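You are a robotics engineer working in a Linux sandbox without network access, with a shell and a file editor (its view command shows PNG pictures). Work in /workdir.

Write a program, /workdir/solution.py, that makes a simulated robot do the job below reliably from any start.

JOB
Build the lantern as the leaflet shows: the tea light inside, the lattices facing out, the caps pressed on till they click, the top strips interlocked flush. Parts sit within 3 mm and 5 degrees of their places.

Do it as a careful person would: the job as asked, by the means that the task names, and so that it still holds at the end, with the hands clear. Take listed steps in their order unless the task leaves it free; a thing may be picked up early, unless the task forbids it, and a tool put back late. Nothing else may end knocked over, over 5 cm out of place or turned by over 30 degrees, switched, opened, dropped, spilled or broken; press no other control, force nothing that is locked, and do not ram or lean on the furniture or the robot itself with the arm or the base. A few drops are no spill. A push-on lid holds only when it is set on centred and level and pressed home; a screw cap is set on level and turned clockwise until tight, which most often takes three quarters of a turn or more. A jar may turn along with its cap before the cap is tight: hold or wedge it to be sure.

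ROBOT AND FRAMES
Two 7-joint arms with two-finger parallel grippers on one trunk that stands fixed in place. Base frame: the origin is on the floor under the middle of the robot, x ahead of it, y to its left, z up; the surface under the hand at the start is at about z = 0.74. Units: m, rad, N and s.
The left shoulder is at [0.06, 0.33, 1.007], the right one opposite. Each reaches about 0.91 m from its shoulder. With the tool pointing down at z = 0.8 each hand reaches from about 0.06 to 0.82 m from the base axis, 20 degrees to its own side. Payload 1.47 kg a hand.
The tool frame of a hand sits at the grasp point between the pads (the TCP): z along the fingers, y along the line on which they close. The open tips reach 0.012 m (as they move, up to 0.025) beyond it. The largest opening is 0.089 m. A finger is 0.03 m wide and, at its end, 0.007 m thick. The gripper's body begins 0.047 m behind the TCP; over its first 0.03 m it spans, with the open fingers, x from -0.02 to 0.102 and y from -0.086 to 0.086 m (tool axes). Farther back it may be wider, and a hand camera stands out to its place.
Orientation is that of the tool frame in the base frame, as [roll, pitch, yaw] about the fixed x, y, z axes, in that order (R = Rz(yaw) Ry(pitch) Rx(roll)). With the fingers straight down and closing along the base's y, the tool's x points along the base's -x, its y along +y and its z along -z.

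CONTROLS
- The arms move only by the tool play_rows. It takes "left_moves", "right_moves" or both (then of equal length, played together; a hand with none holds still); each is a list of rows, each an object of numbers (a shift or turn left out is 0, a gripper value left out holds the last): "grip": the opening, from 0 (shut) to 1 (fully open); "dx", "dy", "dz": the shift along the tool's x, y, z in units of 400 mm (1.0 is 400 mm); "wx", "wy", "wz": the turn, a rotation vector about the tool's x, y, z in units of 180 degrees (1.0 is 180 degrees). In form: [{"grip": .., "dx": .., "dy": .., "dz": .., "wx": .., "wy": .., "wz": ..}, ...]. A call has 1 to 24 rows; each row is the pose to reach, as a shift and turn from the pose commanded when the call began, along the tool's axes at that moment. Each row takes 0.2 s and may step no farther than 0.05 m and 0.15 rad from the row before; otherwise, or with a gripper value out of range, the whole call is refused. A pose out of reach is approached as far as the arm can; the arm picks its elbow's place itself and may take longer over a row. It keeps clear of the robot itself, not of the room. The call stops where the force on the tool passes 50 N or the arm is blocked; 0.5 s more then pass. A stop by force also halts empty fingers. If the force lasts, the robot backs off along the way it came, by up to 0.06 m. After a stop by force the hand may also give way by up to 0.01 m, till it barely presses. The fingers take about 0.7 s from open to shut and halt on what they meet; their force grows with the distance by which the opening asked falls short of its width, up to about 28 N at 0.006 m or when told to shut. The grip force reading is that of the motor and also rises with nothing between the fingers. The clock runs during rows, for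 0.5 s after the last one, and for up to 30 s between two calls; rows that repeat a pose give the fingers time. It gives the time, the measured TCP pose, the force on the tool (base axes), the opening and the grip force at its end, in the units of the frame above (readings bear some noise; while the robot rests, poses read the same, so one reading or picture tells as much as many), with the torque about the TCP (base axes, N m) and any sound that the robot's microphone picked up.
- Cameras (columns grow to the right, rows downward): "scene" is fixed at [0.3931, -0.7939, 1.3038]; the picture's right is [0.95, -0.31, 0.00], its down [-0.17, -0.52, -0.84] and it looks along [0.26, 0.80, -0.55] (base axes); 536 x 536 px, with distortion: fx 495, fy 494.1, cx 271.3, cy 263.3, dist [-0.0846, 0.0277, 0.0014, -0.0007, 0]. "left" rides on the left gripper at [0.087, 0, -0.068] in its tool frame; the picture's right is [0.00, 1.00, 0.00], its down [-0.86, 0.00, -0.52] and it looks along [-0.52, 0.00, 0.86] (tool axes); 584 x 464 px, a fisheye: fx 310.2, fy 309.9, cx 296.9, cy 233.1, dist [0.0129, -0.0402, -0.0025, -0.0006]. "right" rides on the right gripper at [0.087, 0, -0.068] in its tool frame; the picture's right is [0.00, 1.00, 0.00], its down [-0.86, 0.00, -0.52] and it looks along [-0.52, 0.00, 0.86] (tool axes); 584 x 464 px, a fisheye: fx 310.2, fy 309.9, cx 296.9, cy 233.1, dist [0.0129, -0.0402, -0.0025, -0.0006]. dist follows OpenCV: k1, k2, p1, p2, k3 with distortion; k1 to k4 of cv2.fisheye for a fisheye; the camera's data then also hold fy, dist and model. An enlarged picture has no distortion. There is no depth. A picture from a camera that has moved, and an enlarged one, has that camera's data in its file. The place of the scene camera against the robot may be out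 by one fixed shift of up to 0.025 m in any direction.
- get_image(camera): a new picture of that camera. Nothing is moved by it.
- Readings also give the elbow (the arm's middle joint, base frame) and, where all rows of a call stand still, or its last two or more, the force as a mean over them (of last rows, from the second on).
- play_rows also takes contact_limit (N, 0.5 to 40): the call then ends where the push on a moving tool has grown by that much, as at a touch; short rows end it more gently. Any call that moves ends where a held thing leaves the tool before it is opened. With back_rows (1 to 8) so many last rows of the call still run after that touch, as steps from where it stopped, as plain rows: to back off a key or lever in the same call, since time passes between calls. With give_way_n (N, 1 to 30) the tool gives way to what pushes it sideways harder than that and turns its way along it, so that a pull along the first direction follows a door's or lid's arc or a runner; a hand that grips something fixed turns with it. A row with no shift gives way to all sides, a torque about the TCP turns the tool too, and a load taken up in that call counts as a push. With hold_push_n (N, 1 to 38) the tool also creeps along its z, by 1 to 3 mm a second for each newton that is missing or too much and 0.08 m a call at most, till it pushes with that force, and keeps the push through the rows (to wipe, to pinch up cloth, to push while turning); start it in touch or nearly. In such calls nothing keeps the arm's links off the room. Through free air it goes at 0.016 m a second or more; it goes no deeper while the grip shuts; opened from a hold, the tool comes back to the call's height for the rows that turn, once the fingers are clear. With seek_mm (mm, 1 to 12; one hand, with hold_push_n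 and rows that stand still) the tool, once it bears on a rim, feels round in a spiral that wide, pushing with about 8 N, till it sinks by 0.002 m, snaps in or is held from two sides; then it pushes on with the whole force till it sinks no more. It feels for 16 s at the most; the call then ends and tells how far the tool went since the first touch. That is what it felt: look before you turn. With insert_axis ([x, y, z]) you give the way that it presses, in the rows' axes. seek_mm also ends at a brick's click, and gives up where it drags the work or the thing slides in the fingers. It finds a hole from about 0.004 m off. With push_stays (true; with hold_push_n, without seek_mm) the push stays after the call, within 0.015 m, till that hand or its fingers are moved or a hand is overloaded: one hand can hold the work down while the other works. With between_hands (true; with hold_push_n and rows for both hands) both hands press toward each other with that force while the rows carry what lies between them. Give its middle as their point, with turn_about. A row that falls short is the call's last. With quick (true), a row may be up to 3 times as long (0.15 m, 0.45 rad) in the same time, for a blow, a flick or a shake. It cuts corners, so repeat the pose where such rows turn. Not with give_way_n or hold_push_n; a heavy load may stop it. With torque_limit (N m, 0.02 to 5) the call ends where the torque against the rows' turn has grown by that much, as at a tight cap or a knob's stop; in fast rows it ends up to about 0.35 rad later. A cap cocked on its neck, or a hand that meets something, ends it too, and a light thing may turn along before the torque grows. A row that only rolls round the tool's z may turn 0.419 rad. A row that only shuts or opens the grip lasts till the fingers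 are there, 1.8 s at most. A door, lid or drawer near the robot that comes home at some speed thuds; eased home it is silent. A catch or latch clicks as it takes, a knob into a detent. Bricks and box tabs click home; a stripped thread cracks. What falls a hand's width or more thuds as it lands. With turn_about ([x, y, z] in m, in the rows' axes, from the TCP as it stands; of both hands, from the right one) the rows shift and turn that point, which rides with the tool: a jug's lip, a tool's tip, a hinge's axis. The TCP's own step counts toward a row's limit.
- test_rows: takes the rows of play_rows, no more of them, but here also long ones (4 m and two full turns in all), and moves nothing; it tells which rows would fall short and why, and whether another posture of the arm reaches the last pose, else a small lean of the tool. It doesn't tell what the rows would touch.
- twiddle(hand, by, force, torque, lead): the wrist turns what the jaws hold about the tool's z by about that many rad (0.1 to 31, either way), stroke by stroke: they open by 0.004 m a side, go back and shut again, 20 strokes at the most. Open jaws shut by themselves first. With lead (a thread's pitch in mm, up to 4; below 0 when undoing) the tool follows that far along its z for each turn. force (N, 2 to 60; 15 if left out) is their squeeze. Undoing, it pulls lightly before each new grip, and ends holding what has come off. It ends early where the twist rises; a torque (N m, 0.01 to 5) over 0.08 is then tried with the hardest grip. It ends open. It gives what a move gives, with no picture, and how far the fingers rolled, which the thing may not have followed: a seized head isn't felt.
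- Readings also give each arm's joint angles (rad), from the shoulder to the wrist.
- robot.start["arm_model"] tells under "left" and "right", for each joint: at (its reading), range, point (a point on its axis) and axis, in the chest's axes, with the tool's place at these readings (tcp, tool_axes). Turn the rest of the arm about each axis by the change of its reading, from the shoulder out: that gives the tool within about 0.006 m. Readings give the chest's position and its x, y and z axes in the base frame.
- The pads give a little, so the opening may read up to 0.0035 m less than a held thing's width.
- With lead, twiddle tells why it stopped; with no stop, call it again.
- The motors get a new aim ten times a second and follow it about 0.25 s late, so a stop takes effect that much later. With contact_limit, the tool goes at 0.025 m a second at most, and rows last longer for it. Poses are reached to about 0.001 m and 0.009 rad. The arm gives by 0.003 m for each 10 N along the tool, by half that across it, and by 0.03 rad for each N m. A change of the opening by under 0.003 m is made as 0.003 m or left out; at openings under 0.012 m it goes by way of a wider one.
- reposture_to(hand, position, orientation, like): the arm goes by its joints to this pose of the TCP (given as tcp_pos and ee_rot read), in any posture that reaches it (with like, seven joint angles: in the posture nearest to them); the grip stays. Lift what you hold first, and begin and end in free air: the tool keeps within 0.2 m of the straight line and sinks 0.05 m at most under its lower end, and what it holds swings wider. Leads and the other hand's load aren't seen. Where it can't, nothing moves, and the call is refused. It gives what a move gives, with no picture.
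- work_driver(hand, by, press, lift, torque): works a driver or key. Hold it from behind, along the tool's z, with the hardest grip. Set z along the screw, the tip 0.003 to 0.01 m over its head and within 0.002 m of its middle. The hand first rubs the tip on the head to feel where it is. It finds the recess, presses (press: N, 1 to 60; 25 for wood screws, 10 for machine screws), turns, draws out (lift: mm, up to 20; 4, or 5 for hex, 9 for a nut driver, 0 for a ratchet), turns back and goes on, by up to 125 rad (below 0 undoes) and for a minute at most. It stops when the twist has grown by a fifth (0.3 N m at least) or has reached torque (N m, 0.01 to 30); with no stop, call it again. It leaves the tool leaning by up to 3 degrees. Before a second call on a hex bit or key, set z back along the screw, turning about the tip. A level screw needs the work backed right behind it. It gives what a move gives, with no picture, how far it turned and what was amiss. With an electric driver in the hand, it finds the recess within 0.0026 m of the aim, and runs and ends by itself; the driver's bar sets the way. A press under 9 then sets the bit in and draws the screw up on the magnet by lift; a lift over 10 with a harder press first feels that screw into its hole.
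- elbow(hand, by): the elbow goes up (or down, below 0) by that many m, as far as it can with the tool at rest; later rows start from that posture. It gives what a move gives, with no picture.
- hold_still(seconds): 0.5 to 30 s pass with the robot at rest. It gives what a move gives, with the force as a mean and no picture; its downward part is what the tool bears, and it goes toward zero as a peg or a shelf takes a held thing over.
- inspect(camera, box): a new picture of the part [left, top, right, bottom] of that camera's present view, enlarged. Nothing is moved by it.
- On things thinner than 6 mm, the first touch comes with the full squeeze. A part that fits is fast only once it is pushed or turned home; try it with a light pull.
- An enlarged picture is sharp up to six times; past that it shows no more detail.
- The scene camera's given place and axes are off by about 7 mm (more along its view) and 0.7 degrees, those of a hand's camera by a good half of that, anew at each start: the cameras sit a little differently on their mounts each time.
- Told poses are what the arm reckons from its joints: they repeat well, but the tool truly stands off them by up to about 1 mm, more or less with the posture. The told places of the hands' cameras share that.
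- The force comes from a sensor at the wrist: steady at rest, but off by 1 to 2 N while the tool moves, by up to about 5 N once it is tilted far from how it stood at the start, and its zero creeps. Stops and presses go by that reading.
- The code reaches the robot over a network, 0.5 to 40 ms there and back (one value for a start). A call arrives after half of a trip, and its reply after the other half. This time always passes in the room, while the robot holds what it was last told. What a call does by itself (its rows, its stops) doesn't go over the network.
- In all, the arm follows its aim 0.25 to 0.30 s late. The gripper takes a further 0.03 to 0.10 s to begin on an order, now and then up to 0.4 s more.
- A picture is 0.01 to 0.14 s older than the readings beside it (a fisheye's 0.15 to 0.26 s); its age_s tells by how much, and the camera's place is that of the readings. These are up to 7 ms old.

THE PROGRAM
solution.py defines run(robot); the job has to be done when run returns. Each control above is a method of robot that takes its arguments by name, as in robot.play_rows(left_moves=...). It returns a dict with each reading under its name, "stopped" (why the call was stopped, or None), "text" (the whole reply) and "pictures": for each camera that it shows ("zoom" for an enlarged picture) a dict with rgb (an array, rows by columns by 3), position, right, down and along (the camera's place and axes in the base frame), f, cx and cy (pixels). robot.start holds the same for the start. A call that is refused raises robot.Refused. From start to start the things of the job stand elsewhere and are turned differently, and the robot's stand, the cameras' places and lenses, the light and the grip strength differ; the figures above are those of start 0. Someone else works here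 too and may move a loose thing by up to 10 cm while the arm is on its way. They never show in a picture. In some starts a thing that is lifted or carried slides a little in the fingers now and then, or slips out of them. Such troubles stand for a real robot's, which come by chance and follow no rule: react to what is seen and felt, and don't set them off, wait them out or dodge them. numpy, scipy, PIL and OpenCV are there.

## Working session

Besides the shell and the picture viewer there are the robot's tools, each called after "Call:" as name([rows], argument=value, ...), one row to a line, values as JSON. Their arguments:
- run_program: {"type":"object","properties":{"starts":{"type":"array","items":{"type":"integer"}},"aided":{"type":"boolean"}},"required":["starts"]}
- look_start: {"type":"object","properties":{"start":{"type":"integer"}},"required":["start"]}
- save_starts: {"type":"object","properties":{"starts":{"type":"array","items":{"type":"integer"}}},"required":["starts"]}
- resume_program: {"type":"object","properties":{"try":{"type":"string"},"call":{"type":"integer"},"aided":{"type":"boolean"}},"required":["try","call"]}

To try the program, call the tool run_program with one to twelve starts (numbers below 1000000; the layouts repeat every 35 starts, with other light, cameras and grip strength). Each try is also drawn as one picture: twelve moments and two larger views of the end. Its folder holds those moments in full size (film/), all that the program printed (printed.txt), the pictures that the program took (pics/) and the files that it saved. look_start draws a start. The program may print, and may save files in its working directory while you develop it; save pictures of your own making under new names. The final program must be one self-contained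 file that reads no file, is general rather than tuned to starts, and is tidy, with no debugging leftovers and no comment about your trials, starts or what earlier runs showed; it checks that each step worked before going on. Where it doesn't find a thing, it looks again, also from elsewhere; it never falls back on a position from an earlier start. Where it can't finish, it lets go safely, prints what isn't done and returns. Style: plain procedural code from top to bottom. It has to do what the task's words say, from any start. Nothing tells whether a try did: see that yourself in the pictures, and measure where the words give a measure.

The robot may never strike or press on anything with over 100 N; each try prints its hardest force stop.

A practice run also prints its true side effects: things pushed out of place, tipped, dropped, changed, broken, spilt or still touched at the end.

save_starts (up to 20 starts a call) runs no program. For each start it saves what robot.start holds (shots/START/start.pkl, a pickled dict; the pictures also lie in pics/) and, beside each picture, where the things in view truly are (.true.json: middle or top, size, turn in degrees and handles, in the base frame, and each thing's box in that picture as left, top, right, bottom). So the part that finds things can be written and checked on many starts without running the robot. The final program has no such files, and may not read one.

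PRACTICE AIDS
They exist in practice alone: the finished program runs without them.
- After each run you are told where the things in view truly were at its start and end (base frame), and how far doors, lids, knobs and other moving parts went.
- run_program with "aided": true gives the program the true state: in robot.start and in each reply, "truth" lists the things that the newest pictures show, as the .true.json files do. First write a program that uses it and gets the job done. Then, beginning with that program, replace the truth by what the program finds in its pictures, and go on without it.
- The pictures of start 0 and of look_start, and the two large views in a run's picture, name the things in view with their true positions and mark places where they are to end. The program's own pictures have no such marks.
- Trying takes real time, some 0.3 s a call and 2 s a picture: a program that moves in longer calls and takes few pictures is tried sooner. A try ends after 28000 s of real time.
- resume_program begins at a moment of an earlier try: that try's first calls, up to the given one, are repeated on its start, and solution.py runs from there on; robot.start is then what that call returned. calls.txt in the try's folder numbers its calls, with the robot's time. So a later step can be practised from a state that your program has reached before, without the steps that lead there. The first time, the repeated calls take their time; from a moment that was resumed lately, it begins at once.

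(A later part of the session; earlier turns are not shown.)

```bash
cd /workdir && cat src/j_work.py
```

```text
# ---------------------------------------------------------------- picking and placing

ROUND = ("light", "cap")
SMALL = ("light", "cap", "lower strip", "upper strip")


def the_base():
    return of_kind("base")[0]


def levelled(T, like):
    """T with the height and slope of the pose like: only its shift and turn on the table are kept."""
    return pose(np.r_[T[:2, 3], like[2, 3]], turn(UP * yaw_of(T @ inverse(like))) @ like[:3, :3])


def lantern_shape(members):
    """The parts as one shape, in the base's axes."""
    forms, seats = [SHAPES[part["kind"]] for part in members], [part.get("seat", np.eye(4)) for part in members]
    whole = {"boxes": [B for form, seat in zip(forms, seats) for B in placed(seat, form["boxes"])],
             "points": np.concatenate([apply(seat, form["points"]) for form, seat in zip(forms, seats)])}
    for name in ("tangents", "normals_a", "normals_b"):
        whole[name] = np.concatenate([form[name] @ seat[:3, :3].T for form, seat in zip(forms, seats)])
    for name in ("rounding", "weights"):
        whole[name] = np.concatenate([form[name] for form in forms])
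    return whole


def move_lantern(T):
    the_base()["pose"] = T
    for part in seated():
        part["pose"] = T @ part["seat"]


def locate_lantern(picture, doubt=1):
    """Fit the base with all that is seated on it. Returns its pose as this picture shows it."""
    members = [the_base()] + seated()
    T, match = best_fit(picture, lantern_shape(members), the_base()["pose"], (2.5 * doubt ** 0.3, 2.5 * doubt ** 0.3, 1.2, 0.15, 0.15, doubt),
                        screens_for(picture, *members))
    if match < 0.6:
        the_base()["lost"] = True
        raise Trouble("the lantern is not where it was")
    move_lantern(levelled(T, pose(UP * cell["table"])))
    return T


def locate_place(picture, kind, seat):
    """Where a place in the lantern is in this picture: by the whole lantern first, then by the parts that form it."""
    T = locate_lantern(picture)
    if kind == "panel":
        members = [post for post in of_kind("post") if np.linalg.norm(post["seat"][:2, 3] - seat[:2, 3]) < 0.06]
    elif kind == "cap" or kind.endswith("strip"):
        members = [part for part in seated() if part["kind"] in ("frame", "lower strip")]
    else:
        return T @ seat
    mouth = T @ shifted(seat, UP * SINK[kind])
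    finer, match = fit_shape(picture, lantern_shape(members), T, (0.8, 0.8, 0.6, 0.15, 0.15, 0.4),
                             screens_for(picture, *members), mouth, search=False)
    trace(picture, lantern_shape(members), screens_for(picture, *members), T, finer, match, mouth)
    return (finer if match > 0.6 else T) @ seat


def locate_held(picture, hand):
    """Find how the part really sits between the fingers; if it has slid or swung there, try all along the pads."""
    part = cell["held"][hand]
    form, screens = SHAPES[part["kind"]], screens_for(picture, part)
    spread = (1.8, 0.8, 1.8, 0.4, 0.4 if part["kind"] == "panel" else 1.0, 0.4)
    pads = picture["tool"] @ pose((0, 0, tip_reach(part["thickness"]) - 0.012))
    guess = picture["tool"] @ part["gripped"]
    T, match = best_fit(picture, form, guess, spread, screens, pads)
    if match < 0.86:
        slid = [shifted(guess, -UP * slide) for slide in np.arange(0, min(0.036, 0.8 * corners(form["boxes"])[:, 2].max()), 0.005)]
        T, match = better_fit(picture, form, T, match, slid, (2.5, 0.8, 2.5, 0.6, 4, 0.5), screens, pads)
    if match < 0.55:
        part["lost"] = True
        raise Trouble("the %s does not sit in the fingers as it should" % part["kind"])
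    part.update(pose=T, grip=inverse(picture["tool"]) @ T)
    if not near(guess, T, 3 * MM, 2 * DEG):
        part["gripped"] = part["grip"]


def locate_part(picture, part, lengthwise=2.5):
    """Fit a loose part; a panel may have come to lean in its slot. Returns its pose as this picture shows it."""
    if not upright(part) and part["kind"] != "panel" or part["pose"][2, 2] < np.cos(8 * DEG):
        T, match = fit_views(part, part["pose"], [picture], True)
        trace(picture, SHAPES[part["kind"]], screens_for(picture, part), part["pose"], T, match, None)
        if match < 0.6:
            part["lost"] = True
            raise Trouble("the %s is not where it was" % part["kind"])
        part["pose"] = settled(part["kind"], T)
        return pose(T[:3, 3], part["pose"][:3, :3])
    form, screens, spin = SHAPES[part["kind"]], screens_for(picture, part), 0.01 if part["kind"] in ROUND else 1.5
    T, match = best_fit(picture, form, part["pose"], (lengthwise, 2.5, 0.7, 0.2, 0.2, spin), screens)
    resting = levelled(T, part["pose"])
    if match < 0.85 and part["kind"] == "panel":
        leaning = [part["pose"] @ pose(UP * 0.015, turn((lean * DEG, 0, 0))) @ pose(-UP * 0.015) for lean in range(-6, 7, 2)]
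        T, match = better_fit(picture, form, T, match, leaning, (1.5, 1, 0.5, 0.7, 0.2, 0.5), screens)
        resting = pose(np.r_[T[:2, 3], resting[2, 3]], T[:3, :3])
    if match < 0.6:
        part["lost"] = True
        raise Trouble("the %s is not where it was" % part["kind"])
    part["pose"] = resting
    return pose(T[:3, 3], resting[:3, :3])


def pick(hand, part, grasp):
    """Look at the part from just above it, grip it and lift it free. Returns False if it has to be planned anew."""
    is_strip = part["kind"].endswith("strip") and upright(part)
    if is_strip:  # Only a view from the side shows its notches, and tells its middle well.
        side = part["pose"][:3, 1] * np.sign(dot(part["pose"][:3, 1], cell["shoulder"][hand] - part["pose"][:3, 3]))
        picture = look(view_from(part["pose"][:3, 3], 0.2, 0.6 * side - UP, [hand]), corners(solid(part)))
        locate_part(picture, part)
        if tell_notches(part, [picture]):
            return False
    planned = part["pose"]
    travel(hand, backed_off(planned @ grasp["closing"]), grasp["width"])
    picture = look(hand, corners(solid(part)))
    goal = locate_part(picture, part, 0.3 if is_strip else 2.5) @ grasp["closing"]
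    if np.linalg.norm(planned[:3, 2] - part["pose"][:3, 2]) * size_of(part["kind"]) > 3 * MM:
        return False
    nudge(hand, backed_off(goal, 0.03) @ inverse(picture["tool"]))
    if feel(hand, 0.03 * goal[:3, 2], 5):
        short = dot(goal[:3, 3] - tool(hand)[:3, 3], goal[:3, 2])
        print("  touched", short * 1000)
        nudge(hand, pose(-goal[:3, 2] * (0.002 if short < 0.004 else BACK_OFF)))
        if short >= 0.004:
            raise Trouble("the fingers met something over the %s" % part["kind"])
    set_opening(hand, 0)
    print("  width", opening(hand), cell["reading"][hand + "_contact_force"], cell["reading"][hand + "_finger_force"],
          to_vector(inverse(goal) @ tool(hand)) * 1000)
    part.update(grip=inverse(grasp["pose"]), gripped=inverse(grasp["pose"]), thickness=grasp["thickness"],
                origin=levelled(part["pose"] @ grasp["closing"] @ inverse(grasp["pose"]), part["pose"]))
    cell["held"][hand] = part
    check_hold(hand)
    out = part["pose"][:3, 2] if part["pose"][2, 2] > np.cos(10 * DEG) else UP
    trailing = max(cell["table"] - corners(solid(part))[:, 2].min(), 0)
    if feel(hand, out * (LIFT.get(part["kind"], 0.01) + trailing), 10) or opening(hand) > grasp["thickness"] + 3 * MM:
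        let_go(hand)
        part["lost"] = True
        raise Trouble("the %s did not come up as it should" % part["kind"])
    return True


def let_go(hand):
    """Open the fingers and draw them back."""
    cell["held"].pop(hand, None)
    set_opening(hand, opening(hand) + 2 * SPARE)
    nudge(hand, pose(-BACK_OFF * tool(hand)[:3, 2]))


# What has to be in the picture round a place, beside the part that is held over it.
VIEW = {"light": box(-60, 60, -60, 60, 0, 6), "post": box(-35, 35, -35, 35, -10, 0), "panel": box(-68, 68, -30, 30, 100, 150),
        "frame": box(-70, 70, -70, 70, 0, 25), "cap": box(-30, 30, -30, 30, 0, 11),
        "lower strip": box(-72, 72, -30, 30, 0, 8), "upper strip": box(-72, 72, -30, 30, 0, 8)}


def align(hand, seat, rise, tolerance, aside=(0, 0, 0)):
    """Bring the held part over its place by pictures that show both. Returns the height at which the tool seats it."""
    part = cell["held"][hand]
    for _ in range(4):
        picture = look(hand, corners(solid(part) + placed(the_base()["pose"] @ seat, [VIEW[part["kind"]]])))
        target = shifted(locate_place(picture, part["kind"], seat), UP * rise + aside)
        locate_held(picture, hand)
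        if part["kind"] in ROUND:
            target = target @ level(0, 0, 0, yaw_of(inverse(target) @ part["pose"]))
        shift = target[:3, 3] - part["pose"][:3, 3]
        crooked = np.linalg.norm(to_vector(inverse(part["pose"]) @ target)[3:]) > (1.5 if part["kind"] in ROUND else 0.6) * DEG
        print("  align", to_vector(inverse(part["pose"]) @ target) * 1000)
        floor = tool(hand)[2, 3] + shift[2] - rise
        sink = UP * min(shift[2] + 0.003, 0)
        there = np.linalg.norm(shift[:2]) < tolerance and not crooked
        nudge(hand, shifted(target @ inverse(part["pose"]) if crooked else pose(shift * ((0.7, 0.7, 1) if there else 1)), -sink))
        if sink.any() and feel(hand, sink, 3, 0.002) or there:
            break
    return floor


def lower(hand, floor, force):
    """Lower the held part to the height floor, gently at the mouth and at the bottom. Returns how far above it it stops."""
    sink = SINK[cell["held"][hand]["kind"]]
    for end, step in [(sink - 0.008, 0.002), (0.006, 0.005)] * (sink > 0.05) + [(-0.004, 0.002)]:
        way = floor + end - tool(hand)[2, 3]
        if way < 0 and feel(hand, UP * way, force, step):
            break
    return tool(hand)[2, 3] - floor


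def insert(hand, seat):
    """Lower the held part into its place; where it lands on a rim, lift it, look again and try a little to one side."""
    part = cell["held"][hand]
    kind = part["kind"]
    travel(hand, shifted(the_base()["pose"] @ seat, UP * approach_height(kind)) @ inverse(part["grip"]))
    ahead, first_grip = unit(np.cross(tool(hand)[:3, 1], UP)), None
    for x, y in ((0, 0), (0, 0), (1.3, 0), (-1.3, 0), (0, 1.2), (0, -1.2), (2.3, 0), (-2.3, 0), (3.5, 0), (-3.5, 0)):
        aside, top = (x * ahead + y * tool(hand)[:3, 1]) * MM, tool(hand)[2, 3]
        if kind == "panel":
            align(hand, seat, approach_height(kind), 0.003, aside)
            first_grip = part["grip"] if first_grip is None else first_grip
            if np.linalg.norm(to_vector(inverse(first_grip) @ part["grip"])[3:]) > 8 * DEG:
                break
            if feel(hand, UP * (SINK[kind] + HOVER / 2 - approach_height(kind)), 3, 0.002):
                print("  pin touched")
                feel(hand, UP * (top - tool(hand)[2, 3]), 8)
                continue
        floor = align(hand, seat, SINK[kind] + HOVER * (0.5 if kind == "panel" else 0.7), 0.001, aside)
        for force in (3, 6, 10) if kind.endswith("strip") else (3, 6):
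            short = lower(hand, floor, force)
            print("  down", force, round(short * 1000, 1), cell["reading"][hand + "_contact_force"])
            if short < {"cap": 0.0045, "panel": 0.005 if force == 3 else 0.03}.get(kind, 0.0025):
                return
            if short > SINK[kind] - 0.0022:
                break
        feel(hand, UP * (top - tool(hand)[2, 3]), 8)
    raise Trouble("the %s does not go into its place" % kind)


def sits(kind, T, place):
    """Whether a part at T sits in that place; a cap may stand higher, as it is yet to be pressed on."""
    if kind in ROUND:
        place = place @ level(0, 0, 0, yaw_of(inverse(place) @ T))
    return near(place, T, 0.006 if kind == "cap" else 0.0035, 4 * DEG)


def check_seat(hand, part, seat):
    """See, with the hand drawn back, whether the part that was let go sits in its place."""
    part["pose"] = the_base()["pose"] @ seat
    picture = look(hand, corners(solid(part) + placed(part["pose"], [VIEW[part["kind"]]])))
    target = locate_place(picture, part["kind"], seat)
    T, match = best_fit(picture, SHAPES[part["kind"]], target, (0.8, 0.8, 2, 0.6, 0.6, 0.01 if part["kind"] in ROUND else 0.6),
                        screens_for(picture, part))
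    print("  seat", round(match, 2), to_vector(inverse(target) @ T) / ([MM] * 3 + [DEG] * 3))
    part["pose"] = T
    if match < 0.55:
        part["lost"] = True
    if match < 0.55 or not sits(part["kind"], T, target):
        raise Trouble("the %s does not sit in its place" % part["kind"])


def lantern_room(T):
    """The room that the finished lantern takes up."""
    return placed(T, [box(-74, 74, -74, 74, 0, 182)])


def free_spots(boxes, yaws, keep_clear, margin):
    """Poses on the open table for these boxes, the farther from its edge the taller they are; most, and the first, suit both hands."""
    inland = margin * (0.5 + 20 * corners(boxes)[:, 2].max())
    spots = np.array([level(x, y, cell["table"], yaw) for x in np.arange(0.3, 0.76, 0.02) for y in np.arange(-0.45, 0.7, 0.02) for yaw in yaws])
    spots = spots[on_table(corners(boxes) @ spots[:, :3, :3].transpose(0, 2, 1) + spots[:, None, :3, 3], inland).all(axis=1)]
    spots = spots[gaps(spots, boxes, keep_clear) > margin]
    reach = np.max([np.linalg.norm(spots[:, :2, 3] - cell["shoulder"][hand][:2], axis=1) for hand in HANDS], axis=0)
    return spots[np.argsort(reach)[np.unique((np.arange(120) / 120) ** 2 * len(spots) // 1).astype(int)[:len(spots)]]]


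def set_down(hand, spot):
    part = cell["held"][hand]
    travel(hand, shifted(spot, UP * HOVER) @ inverse(part["grip"]))
    if part["kind"] not in ROUND:
        locate_held(look(hand, corners(solid(part))), hand)
        nudge(hand, shifted(spot, UP * HOVER) @ inverse(part["pose"]))
    feel(hand, -UP * (HOVER + 0.006), 3)
    landed = levelled(part["pose"], spot)
    let_go(hand)
    part["pose"] = landed


def put_back(hand):
    """Put the held part down where it came from."""
    part = cell["held"][hand]
    rise = LIFT.get(part["kind"], 0.01)
    travel(hand, shifted(part["origin"], UP * rise) @ inverse(part["grip"]))
    feel(hand, -UP * (rise + 0.004), 4)
    let_go(hand)
    part["pose"] = part["origin"]


def yaws_for(kind, rest):
    return np.arange(1 if kind in ROUND and rest[2, 2] > 0.9 else 8) * np.pi / 4


def plan_aside(part, rests, keep_clear=(), onward=None, choices=None):
    """How to put a part down in the open in one of the rests, so that onward(part) can take it on from there; or None."""
    kind, others = part["kind"], obstacles(part)
    rests = [shifted(resting(kind, rotation), -UP * cell["table"]) for rotation in rests]
    for margin in (0.026, 0.008):
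        options, dead_ends = [], 0
        busy = others[1:] + placed(np.eye(4), list(keep_clear) + lantern_room(the_base()["pose"]), margin)
        for spot in free_spots(placed(rests[0], SHAPES[kind]["boxes"]), yaws_for(kind, rests[0]), busy, margin):
            first = plan(part, spot @ rests, HOVER, others, choices)
            target = first and spot @ rests[first["target"]]
            then = first and (onward(dict(part, pose=head_up(kind, target)), others) if onward else dict(score=0))
            if then:
                options.append(dict(first, score=first["score"] + then["score"], spot=target))
            dead_ends += bool(first and not then)
            if len(options) == 8 or dead_ends == 40:
                break
        if options:
            return max(options, key=lambda option: option["score"])
    return None


def standing(kind):
    """The turns of an upright part among which the hand may choose as it puts it down; a panel stands on either end."""
    count = 12 if kind in ROUND else 4 if kind in ("post", "frame") else 2
    turns = [turn(UP * 2 * np.pi * k / count) for k in range(count)]
    return turns + [R @ turn((0, np.pi, 0)) for R in turns if kind == "panel"]


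def set_aside(part, chosen):
    """Move a part as plan_aside() has chosen."""
    if chosen is None:
        raise Trouble("no way to move the %s" % part["kind"])
    print("aside", part["kind"], chosen["hand"], round(chosen["grasp"]["cost"], 2), part["pose"][:2, 3], chosen["spot"][:2, 3], chosen["spot"][2, :3])
    fallen = not upright(part)
    if pick(chosen["hand"], part, chosen["grasp"]):
        set_down(chosen["hand"], chosen["spot"])
        if fallen:
            examine(part)


def fit_part(part, hand, grasp, name, seat):
    """Take a part to its place."""
    print(part["kind"], hand, round(grasp["cost"], 2), name)
    leaning = [other for other in cell["parts"] if other is not part and "seat" not in other and not upright(other)
               and gaps([np.eye(4)], solid(part), solid(other))[0] < 0.002]
    if pick(hand, part, grasp):
        snaps = cell["snaps"]
        insert(hand, seat)
        let_go(hand)
        check_seat(hand, part, seat)
        part.update(place=name, seat=seat, pose=the_base()["pose"] @ seat, clicked=cell["snaps"] > snaps)
        for other in leaning:
            examine(other)


def fit_next(kind):
    """Do one move towards putting a part of this kind into a free place. Fallen ones come first, as they may be in the way,
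    then the farthest; one that the fingers can't take comes last, and is dragged or tipped up."""
    loose = [part for part in of_kind(kind) if "seat" not in part]
    if not loose:
        loose = [min((part for part in of_kind(OTHER_STRIP[kind]) if "seat" not in part), key=lambda part: part["pose"][0, 3])]
        loose[0].update(kind=kind, pose=loose[0]["pose"] @ STRIP_OVER, notches=0)
    loose.sort(key=lambda part: (upright(part), -part["pose"][0, 3]))
    free = free_places(kind)

    def onward(part, others=None):
        return plan(part, [the_base()["pose"] @ seat for _, seat in free], approach_height(kind), others)

    for part, (name, seat) in itertools.product(loose, free):
        if sits(kind, part["pose"], the_base()["pose"] @ seat):
            return part.update(place=name, seat=seat, pose=the_base()["pose"] @ seat, clicked=False)
    for part in loose:
        chosen = onward(part)
        if chosen:
            return fit_part(part, chosen["hand"], chosen["grasp"], *free[chosen["target"]])
        chosen = plan_righting(part, onward)
        if chosen:
            return set_aside(part, chosen)
    return drag_to_edge(loose[0]) if kind == "panel" else drag_clear(loose[0])


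# ---------------------------------------------------------------- work with the shut fingers

def first_workable(options, width, others):
    """Of the options (cost, tool poses), the best that a hand gets through with room to spare: that hand and the poses, or None."""
    rated = []
    for hand, (cost, poses) in itertools.product(HANDS, options):
        comfort = ease(hand, np.r_[poses, shifted(poses, UP * BACK_OFF)]).min()
        if comfort > 0.05:
            rated.append((cost - 0.3 * min(comfort, 0.5) + 0.03 * np.linalg.norm(poses[0] - tool(hand)), hand, poses))
    for _, hand, poses in sorted(rated, key=lambda option: option[0]):
        if all(room(hand, some, width, others).min() > 0.004 for some in (poses[-1:], poses[:1], poses, shifted(poses, UP * BACK_OFF))):
            return hand, poses
    return None


def tips_on(point, yaw, lean):
    """The tool's pose with the lowest edge of its shut finger tips at the point."""
    return shifted(pinch((0, 0, 15 * np.sin(lean)), yaw, lean, 0)["pose"], point)


def poke_pose(points, leans, spared=()):
    """A hand and its pose for bringing the shut finger tips down to the first point and along the others; least lean first."""
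    found = first_workable([(lean, np.array([tips_on(point, yaw, lean) for point in points]))
                            for lean in leans for yaw in np.arange(24) * np.pi / 12], 0.01, obstacles(*spared))
    if found is None:
        raise Trouble("no hand gets there")
    return found[0], found[1][0]


def press_cap(cap):
    """Press a cap down on its pin with the finger tips until it clicks."""
    crown = cap["seat"] @ pose(UP * 0.019)
    hand, T = poke_pose([(the_base()["pose"] @ crown)[:3, 3]], [0.0, 0.1, 0.2], [cap])
    travel(hand, shifted(T, UP * 0.025), 0)
    expected = the_base()["pose"] @ crown
    picture = look(hand, corners(placed(cap["pose"], [box(-40, 40, -40, 40, 0, 20)])))
    seen = locate_place(picture, "cap", crown)
    nudge(hand, pose(T[:3, 3] + seen[:3, 3] - expected[:3, 3] + UP * 0.012 - picture["tool"][:3, 3]))
    floor, snaps = tool(hand)[2, 3] - 0.012, cell["snaps"]
    for push in [0.017] + [0.0035] * 12:
        feel(hand, -UP * push, 18)
        force = cell["reading"][hand + "_contact_force"][2]
        print("  press", round((tool(hand)[2, 3] - floor) * 1000, 1), force, cell["reading"].get("heard"))
        cap["clicked"] |= cell["snaps"] > snaps
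        if force > (15 if cap["clicked"] else 41):
            break
    nudge(hand, pose(UP * (floor + 0.025 - cell["command"][hand][2, 3])))
    if not cap["clicked"]:
        raise Trouble("a cap did not click")


def in_the_way(start, site):
    """The small parts that lie in the base's path or too near its new site."""
    path = [shifted(start, f * (site - start)[:3, 3]) for f in np.linspace(0, 1, 9)]
    return [part for part in cell["parts"] if part["kind"] in SMALL and "seat" not in part and (
        gaps(path, SHAPES["base"]["boxes"], solid(part)).min() < (0.012 if np.any(site != start) else 0)
        or part["kind"] != "light" and gaps([site], placed(np.eye(4), SHAPES["base"]["boxes"], 0.02), solid(part))[0] < 0.02)]


def choose_site():
    """Where the base is best put so that the hands reach all round it; it stays if that is good enough."""
    start = the_base()["pose"]
    firm = cell["fixtures"] + [B for part in cell["parts"] if part["kind"] not in SMALL + ("base",) for B in solid(part)]
    needed = min(0.012, gaps([start], SHAPES["base"]["boxes"], firm)[0] - 0.001)
    shifts = np.array([(x, y, 0) for x in range(-32, 11) for y in range(-10, 11)]) * 0.01
    sites = shifted(np.broadcast_to(start, (len(shifts), 4, 4)), shifts)
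    left, right = (np.linalg.norm(sites[:, :2, 3] - cell["shoulder"][hand][:2], axis=1) for hand in HANDS)
    length = np.linalg.norm(shifts, axis=1)
    costs = 40 * np.maximum(left - 0.565, 0) + np.clip((right - 0.64) / 0.08, 0, 1) + length + 0.25 * (length > 0)
    costs += 10 * ~on_table(corners(solid(the_base())) + shifts[:, None], 0.015).all(axis=1) * (length > 0)
    best, best_cost = start, np.inf
    for k in np.argsort(costs):
        if costs[k] >= best_cost:
            break
        clear = gaps([shifted(start, f * shifts[k]) for f in np.linspace(0, 1, 9)], SHAPES["base"]["boxes"], firm)
        if clear.min() > needed and (clear[-1] > 0.018 or length[k] == 0):
            cost = costs[k] + 0.25 * len(in_the_way(start, sites[k]))
            if cost < best_cost:
                best, best_cost = sites[k], cost
    return best


def set_base():
    """Clear the ground round the base and slide it within easy reach, by the finger tips in its recess."""
    base, site = the_base(), choose_site()
    shift = (site - base["pose"])[:3, 3]
    print("site", base["pose"][:2, 3], site[:2, 3])
    passage = [B for f in np.linspace(0, 1, 5) for B in lantern_room(shifted(base["pose"], f * shift))]
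    for part in in_the_way(base["pose"], site):
        set_aside(part, plan_aside(part, standing(part["kind"]), passage))
    for part in cell["parts"]:
        gone = [other for other in cell["parts"] if other["kind"] not in SMALL and part["kind"] != "light"]
        if (part["kind"] in SMALL and not plan(part, [part["pose"]], HOVER, obstacles(part, base, *gone) + lantern_room(site))
                and plan(part, [part["pose"]], HOVER)):
            set_aside(part, plan_aside(part, standing(part["kind"]), passage))
    if not shift.any():
        return
    recess = base["pose"][:3, 3] + UP * 0.016
    hand, T = poke_pose([recess + f * shift for f in np.linspace(0, 1, 5)], [0.0, 0.15, 0.3, 0.45], [base])
    travel(hand, shifted(T, UP * BACK_OFF), 0)
    picture = look(hand, corners(solid(base)))
    seen = locate_lantern(picture)[:3, 3] + UP * 0.016
    nudge(hand, pose(T[:3, 3] + seen - recess + UP * 0.015 - picture["tool"][:3, 3]))
    floor = tool(hand)[2, 3] - 0.015
    feel(hand, -UP * 0.02, 3)
    print("  recess", hand, round((tool(hand)[2, 3] - floor) * 1000, 1), T[:3, 2])
    if tool(hand)[2, 3] - floor < 0.0035:
        nudge(hand, pose(UP * 0.001))
        start = tool(hand)[:3, 3]
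        shift = (site - base["pose"])[:3, 3]
        blocked = feel(hand, shift + 0.004 * unit(shift), 12)
        print("  dragged", blocked, cell["reading"][hand + "_contact_force"])
        feel(hand, -0.003 * unit(shift), 5)
        move_lantern(shifted(base["pose"], (tool(hand)[:3, 3] - start) * (1, 1, 0)))
    nudge(hand, pose(UP * BACK_OFF))
    locate_lantern(look(hand, corners(placed(np.eye(4), solid(base), 0.01))), 5)
    if np.linalg.norm(base["pose"][:2, 3] - site[:2, 3]) > 0.02:
        raise Trouble("the base did not come along")
```

```bash
cd /workdir && cat src/k_lost.py
```

```text
# ---------------------------------------------------------------- finding a part that has gone astray

COLOUR_LOW, COLOUR_STEP, COLOUR_BINS = np.array([-0.3, -1.0, -2.4]), np.array([0.04, 0.04, 0.2]), (40, 40, 20)
VOXEL = 4 * MM
OTHER_STRIP = {"lower strip": "upper strip", "upper strip": "lower strip"}
STRIP_OVER = pose(UP * 16 * MM, turn((np.pi, 0, 0)))


def sight_lines(picture):
    """The directions in which every second pixel looks."""
    rows, columns = np.indices(picture["rgb"].shape[:2])[:, ::2, ::2]
    offsets = np.dstack([columns - picture["cx"], rows - picture["cy"]])
    angles = np.linspace(0, 1.2, 200)
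    radii = pixels(picture, np.c_[np.sin(angles), 0 * angles, np.cos(angles)])[:, 0] - picture["cx"]
    angle = np.interp(np.linalg.norm(offsets, axis=2), radii, angles)
    return np.dstack([unit(offsets) * np.sin(angle)[..., None], np.cos(angle)]) @ picture["camera"][:3, :3].T


def expected_view(picture):
    """What every second pixel should show, by all that is known: its distance, and a mask for each name of a thing."""
    eye, rays = picture["camera"][:3, 3], sight_lines(picture)
    depth = (cell["table"] - eye[2]) / np.minimum(rays[..., 2], -0.01)
    labels = on_table(eye + depth[..., None] * rays, 0).astype(int)
    things = [(k, [B]) for k, B in enumerate(cell["fixtures"])] + [("hand", placed(np.eye(4), picture["screens"], 0.004))]
    things += [(part["kind"].split()[-1], solid(part)) for part in cell["parts"] if not part.get("lost")]
    names = ["beyond", "table"] + list({name: None for name, _ in things})
    for name, boxes in things:
        for T, half in boxes:
            way = T[:3, 3] - eye
            cone = rays @ way > np.sqrt(way @ way - half @ half) if way @ way > half @ half else np.ones_like(depth, bool)
            hits = ray_hits(eye, rays[cone], T, half)
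            labels[cone] = np.where(hits < depth[cone], names.index(name), labels[cone])
            depth[cone] = np.minimum(hits, depth[cone])
    return depth, {name: labels == k for k, name in enumerate(names) if name != "hand"}


def colour_bins(picture):
    bins = np.clip((tints(picture)[::2, ::2, [0, 2, 3]] - COLOUR_LOW) / COLOUR_STEP, 0, np.array(COLOUR_BINS) - 1)
    return np.ravel_multi_index(np.moveaxis(bins.astype(int), -1, 0), COLOUR_BINS)


def learn_colours(pictures):
    """For each name of a thing, how common each colour is on it."""
    counts = {}
    for picture in pictures:
        bins = colour_bins(picture)
        for name, mask in expected_view(picture)[1].items():
            counts[name] = counts.get(name, 0) + np.bincount(bins[ndimage.binary_erosion(mask)], minlength=np.prod(COLOUR_BINS))
    return {name: ndimage.gaussian_filter(count.reshape(COLOUR_BINS) / max(count.sum(), 1), (0.8, 0.8, 1.6)).ravel()
            for name, count in counts.items()}


def evidence(kind, pictures, points):
    """For points in space, from 1 if all pictures show this kind's colours there in place of the expected ones, to -1."""
    own = cell["colours"][kind.split()[-1]] + 5e-5
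    total, count = np.zeros(points.shape[:-1]), np.zeros(points.shape[:-1])
    for picture in pictures:
        (depth, masks), bins = expected_view(picture), colour_bins(picture)
        votes, counted = np.zeros(depth.shape), np.zeros(depth.shape)
        for name, mask in masks.items():
            usual = (cell["colours"][name] + cell["backdrop"].get(name, cell["colours"][name])) / 2
            vote = np.clip(np.log(own[bins] / (usual[bins] + 2e-5)) / 2.5, -1, 1)
            inner = ndimage.binary_erosion(mask, iterations=2)
            votes += np.where(inner, vote, np.minimum(vote, 0.2)) * mask
            counted += mask * (0.3 if name == "beyond" else 1.0)
        local = apply(inverse(picture["camera"]), points)
        uv = pixels(picture, local)
        shown = inside(picture, uv) & (local[..., 2] > 0.45 * np.linalg.norm(local, axis=-1))
        column, row = np.round(uv[shown] / 2).astype(int).T
        distance = np.linalg.norm(local[shown], axis=1)
        weight = counted[row, column] * (distance < depth[row, column]) * (0.3 / distance) ** 2
        total[shown] += weight * votes[row, column] * np.where(votes[row, column] < 0, 2, 1)
        count[shown] += weight
    return np.maximum((total - 0.2) / (count + 0.5), -1)


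def grid(low, high, step):
    return np.stack(np.meshgrid(*(np.arange(a, b, step) for a, b in zip(low, high)), indexing="ij"), axis=-1)


def middle_of(kind):
    points = corners(SHAPES[kind]["boxes"])
    return (points.min(axis=0) + points.max(axis=0)) / 2


def size_of(kind):
    """How far a part reaches from its middle."""
    return np.linalg.norm(corners(SHAPES[kind]["boxes"]) - middle_of(kind), axis=1).max()


def body_points(kind, count=120):
    """Points spread through a part's solid, about its middle."""
    boxes, random = SHAPES[kind]["boxes"], np.random.default_rng(0)
    volumes = np.array([half.prod() for _, half in boxes])
    chosen = random.choice(len(boxes), count, p=volumes / volumes.sum())
    return np.array([apply(boxes[k][0], boxes[k][1] * np.sin(random.uniform(-2, 2, 3))) for k in chosen]) - middle_of(kind)


def likely_spots(part, pictures):
    """The middles of the lumps of this part's colours that nothing accounts for, the likeliest first."""
    ground = map_points(cell["table"])[cell["area"]]
    points = grid(ground.min(axis=0) + UP * 0.003, ground.max(axis=0) + UP * 0.21, 1.5 * VOXEL)
    signs = evidence(part["kind"], pictures, points) * on_table(points, 0)
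    labels, count = ndimage.label(signs > 0.25, np.ones((3, 3, 3)))
    index = np.arange(count) + 1
    spots = points[0, 0, 0] + 1.5 * VOXEL * np.reshape(ndimage.center_of_mass(signs, labels, index), (-1, 3))
    worth = np.sqrt(ndimage.sum(signs - 0.2, labels, index)) / (0.3 + np.linalg.norm(spots[:, :2] - part["pose"][:2, 3], axis=1))
    print("  spots", spots[np.argsort(-worth)[:3]].round(3).tolist(), np.sort(worth)[::-1][:3])
    return spots[np.argsort(-worth)]


def likely_poses(kind, pictures, spot):
    """How well a part can fill what the pictures show near the spot, and the poses that do so: all different, the best first."""
    body, random = body_points(kind), np.random.default_rng(0)
    size = size_of(kind)
    step = min(VOXEL, size / 10)
    points = grid(spot - 1.5 * size - 0.02, spot + 1.5 * size + 0.02, step)
    signs = np.where(points[..., 2] < cell["table"], -1, evidence(kind, pictures, points))

    def filling(middles, turns):
        at = (middles[:, None] + body @ turns.transpose(0, 2, 1) - points[0, 0, 0]) / step
        return ndimage.map_coordinates(signs, np.moveaxis(at, -1, 0), order=1, cval=-1).mean(axis=1)

    chance = np.maximum(ndimage.gaussian_filter(signs, 1).ravel(), 0) ** 2 + 1e-9
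    middles = random.choice(points.reshape(-1, 3), 6000, p=chance / chance.sum())
    turns = Rotation.from_quat(random.normal(size=(6000, 4))).as_matrix()
    scores = filling(middles, turns)
    for count, scale in ((1500, 0.25), (600, 0.15), (400, 0.08), (300, 0.04)):
        best = np.argsort(-scores)[:count]
        middles, turns, scores = middles[best], turns[best], scores[best]
        for _ in range(15):
            moved = middles + 0.6 * scale * size * random.normal(size=(count, 3))
            turned = turn(scale * random.normal(size=(count, 3))) @ turns
            new = filling(moved, turned)
            better = new > scores
            middles[better], turns[better], scores[better] = moved[better], turned[better], new[better]
    poses = []
    for k in np.argsort(-scores):
        T = pose(middles[k] - turns[k] @ middle_of(kind), turns[k])
        if scores[k] > scores.max() - 0.4 * max(scores.max(), 0.3) and all(np.linalg.norm(T[:3, 2] - other[:3, 2]) > 0.35 for other in poses):
            poses.append(T)
    print("  filling", scores.max().round(2), len(poses))
    return scores.max(), poses[:40]


def turned_over(kind, T):
    """Poses that fill nearly the same room as T."""
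    quarters = {"post": [(0, 0, 1), (2, 0, 0)], "panel": [(0, 1, 0)], "frame": [(2, 0, 0)]}.get(kind, [(2, 0, 0)])
    quarters += [(1, 0, 0), (-1, 0, 0)] * kind.endswith("strip")
    return [T @ pose(middle_of(kind), turn(np.array(quarter) * np.pi / 2)) @ pose(-middle_of(kind)) for quarter in quarters]


def fit_views(part, guess, pictures, search, level_only=False):
    """Fit a part that may lie in any way to several pictures in turn. Returns its pose and mean match."""
    kind, T, matches = part["kind"], guess, []
    swing = np.clip(0.12 / size_of(kind), 2, 8)
    spread = np.array([2, 2, 0.8, 0.15, 0.15, swing] if level_only else [2, 2, 2, swing, swing, 0.01 if kind in ROUND else swing])
    for scale, picture in itertools.product((1, 0.4), pictures):
        pivot = pose(apply(T, middle_of(kind)), None if level_only else T[:3, :3])
        T, match = fit_shape(picture, SHAPES[kind], T, scale * spread, screens_for(picture, part), pivot, search and scale == 1)
        matches.append(match)
    return T, np.mean(sorted(matches[len(pictures):])[-3:])


def best_pose(part, guesses, pictures):
    """The pose that matches the pictures best, from among the guesses, their look-alikes and the rests near them; with its
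    match. A pose that sinks into the table or floats counts for less, and one that lies squarely for more."""
    kind, others = part["kind"], obstacles(part)

    def worth(fit):
        T, match = fit
        sunk = cell["table"] - corners(placed(T, SHAPES[kind]["boxes"]))[:, 2].min()
        afloat = gaps([T], SHAPES[kind]["boxes"], others)[0]
        return match - 40 * max(sunk - 0.003, afloat - 0.004, 0) + 0.05 * (settled(kind, T) is not T)

    fits = sorted((fit_views(part, T, pictures, False) for T in guesses), key=worth, reverse=True)
    fits += [fit_views(part, T, pictures, True) for T in [T for T, _ in fits[:3]] + guesses[:2]]
    fits += [fit_views(part, T, pictures, True) for T in turned_over(kind, max(fits, key=worth)[0])]
    rests = [nearest_rest(kind, T) for T, _ in sorted(fits, key=worth, reverse=True)[:3]]
    rests += [laid(kind, guesses[0], UP), nearest_rest(kind, guesses[0])]
    fits += [fit_views(part, T, pictures, True, True) for T in rests]
    print("  fits", np.sort([worth(fit) for fit in fits])[::-1][:8], np.array([worth(fit) for fit in fits[-5:]]))
    return max(fits, key=worth)


def resting(kind, rotation, at=(0, 0)):
    """The pose of a part that rests on the table, turned like that, with its middle over that place."""
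    lowest = (corners(SHAPES[kind]["boxes"]) @ rotation[2]).min()
    return pose(np.r_[at - (rotation @ middle_of(kind))[:2], cell["table"] - lowest], rotation)


def laid(kind, T, up):
    """The pose of a part at T that is let down on the table with this direction of its own upward."""
    up = T[:3, :3] @ up
    return resting(kind, turn(unit(np.cross(up, UP)) * np.arccos(np.clip(up[2], -1, 1))) @ T[:3, :3], apply(T, middle_of(kind))[:2])


def nearest_rest(kind, T):
    ups = np.array([UP, unit(T[2, :3] * (1, 1, 0))]) if kind in ROUND else np.r_[np.eye(3), -np.eye(3)]
    return laid(kind, T, ups[np.argmax(ups @ T[2, :3])])


def settled(kind, T):
    """T, made exact if the part lies squarely on the table."""
    exact, points = nearest_rest(kind, T), corners(SHAPES[kind]["boxes"])
    return exact if np.linalg.norm(apply(exact, points) - apply(T, points), axis=1).max() < 2.7 * MM else T


def head_up(kind, T):
    """A panel is alike at both ends: of its two poses, the one that has the top end higher."""
    return T @ pose(2 * middle_of(kind), turn((0, np.pi, 0))) if kind == "panel" and T[2, 2] < 0 else T


def upright(part):
    return part["pose"][2, 2] > np.cos(0.3 * DEG)


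def examine(part, surveyed=()):
    """Look from all sides at where the part should be, and find how it lies there. Returns whether it is there."""
    kind, close = part["kind"], []
    spot = apply(part["pose"], middle_of(kind))
    part["lost"] = False
    try:
        for way in np.arange(4) * np.pi / 2 + cell["surveys"]:
            hand = view_from(spot, 0.2 + 0.6 * size_of(kind), (0.6 * np.cos(way), 0.6 * np.sin(way), -1))
            close.append(look(hand, corners([(pose(spot), np.array([1, 1, 0.3]) * (size_of(kind) + 0.035))])))
    except Trouble as trouble:
        print("Trouble:", trouble)
    part["lost"] = True
    if len(close) < 2:
        return False
    T, match = best_pose(part, likely_poses(kind, close + list(surveyed), spot)[1], close)
    for picture in close:
        trace(picture, SHAPES[kind], screens_for(picture, part), T, T, match, None)
    if match < 0.7:
        return False
    T = head_up(kind, T)
    if kind.endswith("strip") and T[2, 2] < -0.5:
        part["kind"], T = OTHER_STRIP[kind], T @ STRIP_OVER
    part.pop("notches", None)
    part.update(lost=False, pose=settled(kind, T))
    if kind == "post":
        tell_grooves(part, close)
    if kind == "panel":
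        tell_lattice(part, showing(part, surveyed) or close)
    print("found", part["kind"], round(match, 2), apply(part["pose"], middle_of(kind)).round(4).tolist(), part["pose"][2, :3], part["pose"] is T)
    return True


def ground_cells(boxes, margin):
    """The map's cells under the boxes."""
    cells = np.zeros(MAP_SIZE, np.uint8)
    for B in boxes:
        at = np.round((corners(placed(np.eye(4), [B], margin))[:, :2] - MAP_CORNER) / MAP_STEP).astype(np.int32)
        cv2.fillConvexPoly(cells, cv2.convexHull(at[:, ::-1].copy()), 1)
    return cells > 0


def find_lantern(pictures):
    """Find the base anew by its footprint."""
    base, occupied = the_base(), occupancy(pictures, cell["table"] + 7 * MM) * cell["area"]
    loose = [B for part in cell["parts"] if not part.get("lost") and "seat" not in part for B in solid(part)]
    occupied[ground_cells(cell["fixtures"] + loose, 4 * MM) & (occupied > -0.5)] = 0
    T = take_footprint(occupied, "base", 0.55)
    if T is None:
        raise Trouble("the base is not to be found")
    turned = yaw_of(inverse(base["pose"]) @ T)
    move_lantern(T @ level(0, 0, 0, wrap(turned, np.pi / 2) - turned))
    base["lost"] = False


def find_part(part, pictures):
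    """Look closely at the places where the survey's pictures show something like the part."""
    found = [likely_poses(part["kind"], pictures, spot) for spot in likely_spots(part, pictures)[:4]]
    for _, poses in sorted(found, key=lambda guess: -guess[0]):
        part["pose"] = poses[0]
        if examine(part, pictures):
            return
    raise Trouble("the %s is not to be found" % part["kind"])


def find_again():
    """Survey the table anew for the parts that are not where they were."""
    pictures = survey()
    for part in cell["parts"]:
        points = apply(part["pose"], body_points(part["kind"]) + middle_of(part["kind"]))[None]
        bare = np.array([from_above(picture, tints(picture)[..., 1], points, -1)[0] for picture in pictures]) > 0.03
        if "seat" not in part and (bare.sum(axis=0) >= 2).mean() > 0.4:
            part["lost"] = True
    if the_base().get("lost"):
        find_lantern(pictures)
    cell["backdrop"] = learn_colours(pictures)
    for part in [part for part in cell["parts"] if part.get("lost")]:
        find_part(part, pictures)
```

```bash
cd /workdir && cat src/l_right.py src/z_run.py; cat tmp/x_main.py tmp/x_drop.py
```

```text
# ---------------------------------------------------------------- putting a fallen part right

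SLIDE_CELLS = 2


def other_rests(kind):
    """The sides, other than its foot, from which a fallen part can be stood up."""
    if kind.endswith("strip"):
        return [turn((0, angle, 0)) for angle in (np.pi / 2, -np.pi / 2)]
    count = 8 if kind in ROUND else 4
    rests = [turn((np.pi / 2, 0, 0)) @ turn(UP * 2 * np.pi * k / count) for k in range(count)]
    return rests[1::2] if kind == "panel" else rests


def holds(part):
    """The grasps for which the fingers have room where the part lies; more room costs less."""
    choices = any_grasps(part["kind"])
    picks = part["pose"] @ np.array([grasp["closing"] for grasp in choices])
    others, found = obstacles(part), []
    for k in np.flatnonzero(workable(picks, choices[0]["thickness"])):
        clear = gaps([picks[k], backed_off(picks[k])], gripper_boxes(choices[k]["width"]), others[1:]).min()
        if clear > 1.5 * MM:
            found.append(dict(choices[k], cost=choices[k]["cost"] + 60 * max(0.005 - clear, 0)))
    return found


def stand_up(part, others):
    """A plan for standing the part up where it is, or None."""
    kind = part["kind"]
    targets = [resting(kind, turn(UP * yaw) @ rest, part["pose"][:2, 3]) for rest in standing(kind) for yaw in yaws_for(kind, rest)[:4]]
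    return plan(part, targets, HOVER, others, any_grasps(kind))


def plan_righting(part, onward):
    """How to put a part down so that onward(part) can take it on, or so that it can be stood up next; or None."""
    kind = part["kind"]
    chosen = plan_aside(part, standing(kind), onward=onward) if upright(part) else None
    choices = [] if chosen else holds(part)
    if choices:
        chosen = plan_aside(part, standing(kind), onward=onward, choices=choices)
    if choices and not chosen and not near_rest(part, other_rests(kind)):
        chosen = plan_aside(part, other_rests(kind), onward=stand_up, choices=choices)
    return chosen


def near_rest(part, rests):
    """Whether the part lies in one of the rests, and could be stood up from there."""
    return max(rest[2] @ part["pose"][2, :3] for rest in rests) > 0.9 and stand_up(part, obstacles(part)) is not None


def slide_cell(kind, T):
    """The cell of the search below that stands for the pose T."""
    return tuple(map_cells(apply(T, middle_of(kind))) // SLIDE_CELLS)


def slide_search(kind, start, firm, movable=()):
    """The cheapest ways for sliding a part from the start to every place, keeping off the firm boxes and, where that is
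    no great detour, off the movable ones. Returns each cell's cost (as a length) and the cell before it."""
    tall = [B for B in firm if corners([B])[:, 2].max() > cell["table"] + 0.03]
    burden = 1.0 * ground_cells(firm, 0) + 3.0 * ground_cells(tall, 0) + 0.02 * ground_cells(movable, 0.002)
    burden += 0.01 * ground_cells(firm, 0.008) + 0.002 * ground_cells(tall, 0.03) + 0.002 * ~cell["area"]
    reach = 55
    there = shifted(start, np.r_[MAP_CORNER + reach * MAP_STEP, 0] - apply(start, middle_of(kind)))
    footprint = ground_cells(placed(there, SHAPES[kind]["boxes"]), -0.001)[:2 * reach + 1, :2 * reach + 1]
    prices = 1 + 0.5 * cv2.filter2D(burden, -1, footprint.astype(float)) + 5000 * (cell["inland"] == 0)
    prices = SLIDE_CELLS * MAP_STEP * prices[::SLIDE_CELLS, ::SLIDE_CELLS]
    cells, steps = np.arange(prices.size).reshape(prices.shape), [(1, 0), (0, 1), (1, 1), (1, -1)]
    ends = np.array([np.roll(cells, step, (0, 1)).ravel() for step in steps])
    lengths = np.linalg.norm(steps, axis=1)[:, None] * (prices.ravel() + prices.ravel()[ends]) / 2
    graph = sparse.csr_matrix((lengths.ravel(), (np.tile(cells.ravel(), len(steps)), ends.ravel())))
    costs, before = csgraph.dijkstra(graph, False, cells[slide_cell(kind, start)], return_predecessors=True)
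    return costs.reshape(prices.shape), before


def slide_way(kind, start, goal, costs, before):
    """The shifts, in small steps, that take a part from the start to the goal."""
    chain = [np.ravel_multi_index(slide_cell(kind, goal), costs.shape)]
    while before[chain[-1]] >= 0:
        chain.append(before[chain[-1]])
    stops = np.transpose(np.unravel_index(chain[::-1], costs.shape)) * SLIDE_CELLS * MAP_STEP
    stops = np.array([(0, 0), *ndimage.gaussian_filter1d(stops - stops[0], 2, axis=0, mode="nearest")[2:-2:2], (goal - start)[:2, 3]])
    return np.c_[stops, np.zeros(len(stops))]


def press_spots(part):
    """Where the finger tips may press on a part to drag it, with their costs. A propped panel is best taken low, so that
    its prop stays; a steep one can only be taken by its top."""
    kind, T = part["kind"], part["pose"]
    if kind == "frame":
        return [(0, apply(T, point * MM)) for point, _, _ in grip_spots(kind)]
    middle = apply(T, middle_of(kind))
    if kind != "panel" or abs(T[2, 1]) > np.cos(2 * DEG):
        return [(0, middle)]
    downhill = unit(T[:3, 1] * T[2, 1] - UP)
    if abs(T[2, 1]) < np.cos(25 * DEG):
        return [(0, apply(T, 0.95 * np.sign(T[2, :3]) * (abs(T[2, :3]) > 0.2) * (0.0485, 0, 0.062) + middle_of(kind)))]
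    return [(0.2, middle), (0, middle + 0.025 * downhill)]


def plan_drag(part, way):
    """The longest stretch of the way along which a hand can drag the part: that stretch, the hand and its poses; or None."""
    for count in (60, 36, 24, 14, 8, 4):
        options = []
        for (cost, spot), lean, yaw in itertools.product(press_spots(part), (0.0, 0.3, 0.6), np.arange(12) * np.pi / 6):
            top = spot[2] + 0.2 - min(ray_hits(spot + UP * 0.2, -UP, *B) for B in solid(part))
            if np.isfinite(top) and on_table(spot + way[:count], 0).all():
                options.append((cost + lean, np.array([shifted(tips_on(np.r_[spot[:2], top], yaw, lean), shift) for shift in way[:count]])))
        found = first_workable(options, 0, obstacles(part)[1:])
        if found:
            return (way[:count], *found)
    return None


def drag(part, way, hand, poses):
    """Press the finger tips on the part and take it along the way; then see where it and those that it touched are."""
    print("drag", part["kind"], hand, len(way), apply(part["pose"], middle_of(part["kind"]))[:2].round(3).tolist(), way[-1].round(3).tolist(), poses[0][2, 2])
    touched = [other for other in cell["parts"] if other is not part and other["kind"] in SMALL + ("frame",) and "seat" not in other
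               and gaps([shifted(part["pose"], shift) for shift in way], SHAPES[part["kind"]]["boxes"], solid(other)).min() < 0.003]
    travel(hand, shifted(poses[0], UP * 0.03), 0)
    if feel(hand, -UP * 0.04, 3, 0.003):
        start = tool(hand)
        for first in range(0, len(way), 6):
            rows = [shifted(start, shift + UP * (cell["command"][hand] - start)[2, 3]) for shift in way[first:first + 6]]
            if play(hand, rows, hold_push_n=8):
                break
        part["pose"] = shifted(part["pose"], (tool(hand) - start)[:3, 3] * (1, 1, 0))
    nudge(hand, pose(UP * BACK_OFF))
    for moved in [part] + touched:
        examine(moved)


def drag_clear(part):
    """Drag the part to where it has more room."""
    kind, start, others = part["kind"], part["pose"], obstacles(part)[1:]
    search = slide_search(kind, start, others)
    lying = shifted(start, -np.r_[apply(start, middle_of(kind))[:2], corners(solid(part))[:, 2].min()])
    for margin in (0.026, 0.008):
        goals = free_spots(placed(lying, SHAPES[kind]["boxes"]), [0], others, margin) @ lying
        costs = [search[0][slide_cell(kind, goal)] + 0.1 * k / len(goals) for k, goal in enumerate(goals)]
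        for k in [k for k in np.argsort(costs) if np.linalg.norm((goals[k] - start)[:2, 3]) > 0.025][:5]:
            found = plan_drag(part, slide_way(kind, start, goals[k], *search))
            if found:
                return drag(part, *found)
    raise Trouble("the fingers get no hold of the %s" % kind)


def drag_to_edge(panel):
    """Do one move towards sliding a fallen panel part way over the table's edge, where it can be taken by its faces:
    clear its way, or drag it."""
    flat, boxes = laid("panel", panel["pose"], np.array([0, np.copysign(1, panel["pose"][2, 1]), 0])), SHAPES["panel"]["boxes"]
    propped = panel["pose"][2, 3] + panel["pose"][2, :3] @ middle_of("panel") > cell["table"] + 0.006
    movable = [part for part in cell["parts"] if part["kind"] in SMALL + ("frame",) and "seat" not in part
               and (not propped or gaps([flat], boxes, solid(part))[0] > 0)]
    others, middle, tries = obstacles(panel, *movable), apply(flat, middle_of("panel")), 0
    search = slide_search("panel", flat, others[1:], [B for part in movable for B in solid(part)])
    rim = map_points(middle[2])[(cell["inland"] > 0.003) & (cell["inland"] < 0.005) & (np.indices(MAP_SIZE).sum(axis=0) % 10 == 0)]
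    goals = [shifted(flat, point - middle) for point in rim if point[0] < 0.7 and np.linalg.norm(point - middle) > 0.012]
    for goal in sorted(goals, key=lambda goal: search[0][slide_cell("panel", goal)]):
        chosen = gaps([goal], boxes, others[1:])[0] > 0.004 and stand_up(dict(panel, pose=goal), others)
        if not chosen:
            continue
        way = slide_way("panel", flat, goal, *search)
        needed = [B for shift in [*way[::3], way[-1]] for B in placed(shifted(flat, shift), boxes)]
        blocking = [part for part in movable if gaps([np.eye(4)], solid(part), needed)[0] < 0.002]
        if blocking:
            chosen = plan_aside(blocking[0], standing(blocking[0]["kind"]), placed(np.eye(4), needed, 0.015))
            if chosen:
                return set_aside(blocking[0], chosen)
        found = plan_drag(panel, way)
        if found:
            return drag(panel, *found)
        tries += 1
        if tries == 12:
            break
    return drag_clear(panel)


# ---------------------------------------------------------------- the job

def empty_hand(hand):
    """Put the held part back; where there is no way there, lower it onto whatever is below."""
    part = cell["held"][hand]
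    try:
        put_back(hand)
    except Trouble:
        if hand in cell["held"]:
            feel(hand, -UP * (tool(hand)[2, 3] - cell["table"]), 4)
            let_go(hand)
        part["lost"] = True


def tidy_up():
    """Empty the hands, and find the parts that have gone astray."""
    for hand in list(cell["held"]):
        empty_hand(hand)
    if any(part.get("lost") for part in cell["parts"]):
        find_again()


def attempt(step, *arguments):
    """Do a step. After a trouble, tidy up and try it anew."""
    for _ in range(5):
        try:
            tidy_up()
            return step(*arguments)
        except Trouble as trouble:
            print("Trouble:", trouble)
    raise Trouble("gave up on %s" % step.__name__.replace("_", " "))


def build():
    attempt(take_stock)
    attempt(set_base)
    for kind in SINK:
        for _ in range(25):
            if free_places(kind):
                attempt(fit_next, kind)
        if free_places(kind):
            raise Trouble("not every %s got to its place" % kind)
        if kind == "cap":
            for cap in of_kind("cap"):
                attempt(press_cap, cap)


def withdraw(hand):
    """Leave the hand empty and well clear of the table."""
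    try:
        if hand in cell["held"]:
            empty_hand(hand)
        park(hand)
    except Trouble as trouble:
        print("Trouble:", trouble)
        nudge(hand, pose(UP * max(0.0, 1.05 - tool(hand)[2, 3])))


def run(robot):
    begin(robot)
    try:
        build()
        print("The lantern is built.")
    except Trouble as trouble:
        print("The lantern is not finished:", trouble)
        print("Not fitted:", ", ".join(kind for kind in SINK if free_places(kind)) or "nothing")
        print("Caps not pressed home:", 4 - sum(cap.get("clicked", False) for cap in of_kind("cap")))
    for hand in HANDS:
        withdraw(hand)

import pickle, time as _t
_T0 = _t.time()
def snap(name):
    pickle.dump({k: v for k, v in cell.items() if k not in ("robot", "reading")}, open("snap_%04d.pkl" % len(LOG), "wb"))
    print("== call", len(LOG), name, "t=%.0f" % cell["reading"]["time_s"], "wall=%.0f" % (_t.time() - _T0))
_tidy_up = tidy_up
def tidy_up():
    snap("step")
    _tidy_up()

# dev only: let go of chosen parts in mid carry
import zlib as _z
_play = play
DROPS = {}
def _drop_plan(robot):
    seed = _z.crc32(robot.start["pictures"]["scene"]["rgb"].tobytes())
    r = np.random.default_rng(seed); DROPS["r"] = r
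    for kind in DROP_SETS[seed % len(DROP_SETS)]: DROPS[kind] = int(r.integers({"light": 1, "frame": 1, "lower strip": 2, "upper strip": 2}.get(kind, 4)))
_insert = insert
def insert(hand, seat):
    kind = cell["held"][hand]["kind"]
    if DROPS.get(kind) == len([p for p in seated() if p["kind"] == kind]):
        DROPS["armed"] = True; del DROPS[kind]
    _insert(hand, seat)
def play(hand, poses, width=None, **options):
    if DROPS.pop("armed", False) if hand in cell["held"] else False:
        r = DROPS["r"]; part = cell["held"][hand]
        n = min(len(poses), int(r.integers(3, 7)) if r.random() < 0.7 else int(r.integers(3, max(4, len(poses) - 4))))
        _play(hand, poses[:n]); 
        _play(hand, poses[n:n + 3] or [poses[-1]], part["thickness"] + 0.02); _play(hand, [cell["command"][hand]] * 3, 0)
        print("! dropped", part["kind"], n, len(poses), tool(hand)[:3, 3])
        return None
    return _play(hand, poses, width, **options)
_run_d = run
def run(robot):
    _drop_plan(robot); _run_d(robot)
DROP_SETS = [["light", "panel", "upper strip"], ["post", "panel", "lower strip"], ["panel", "frame", "cap"]]
```

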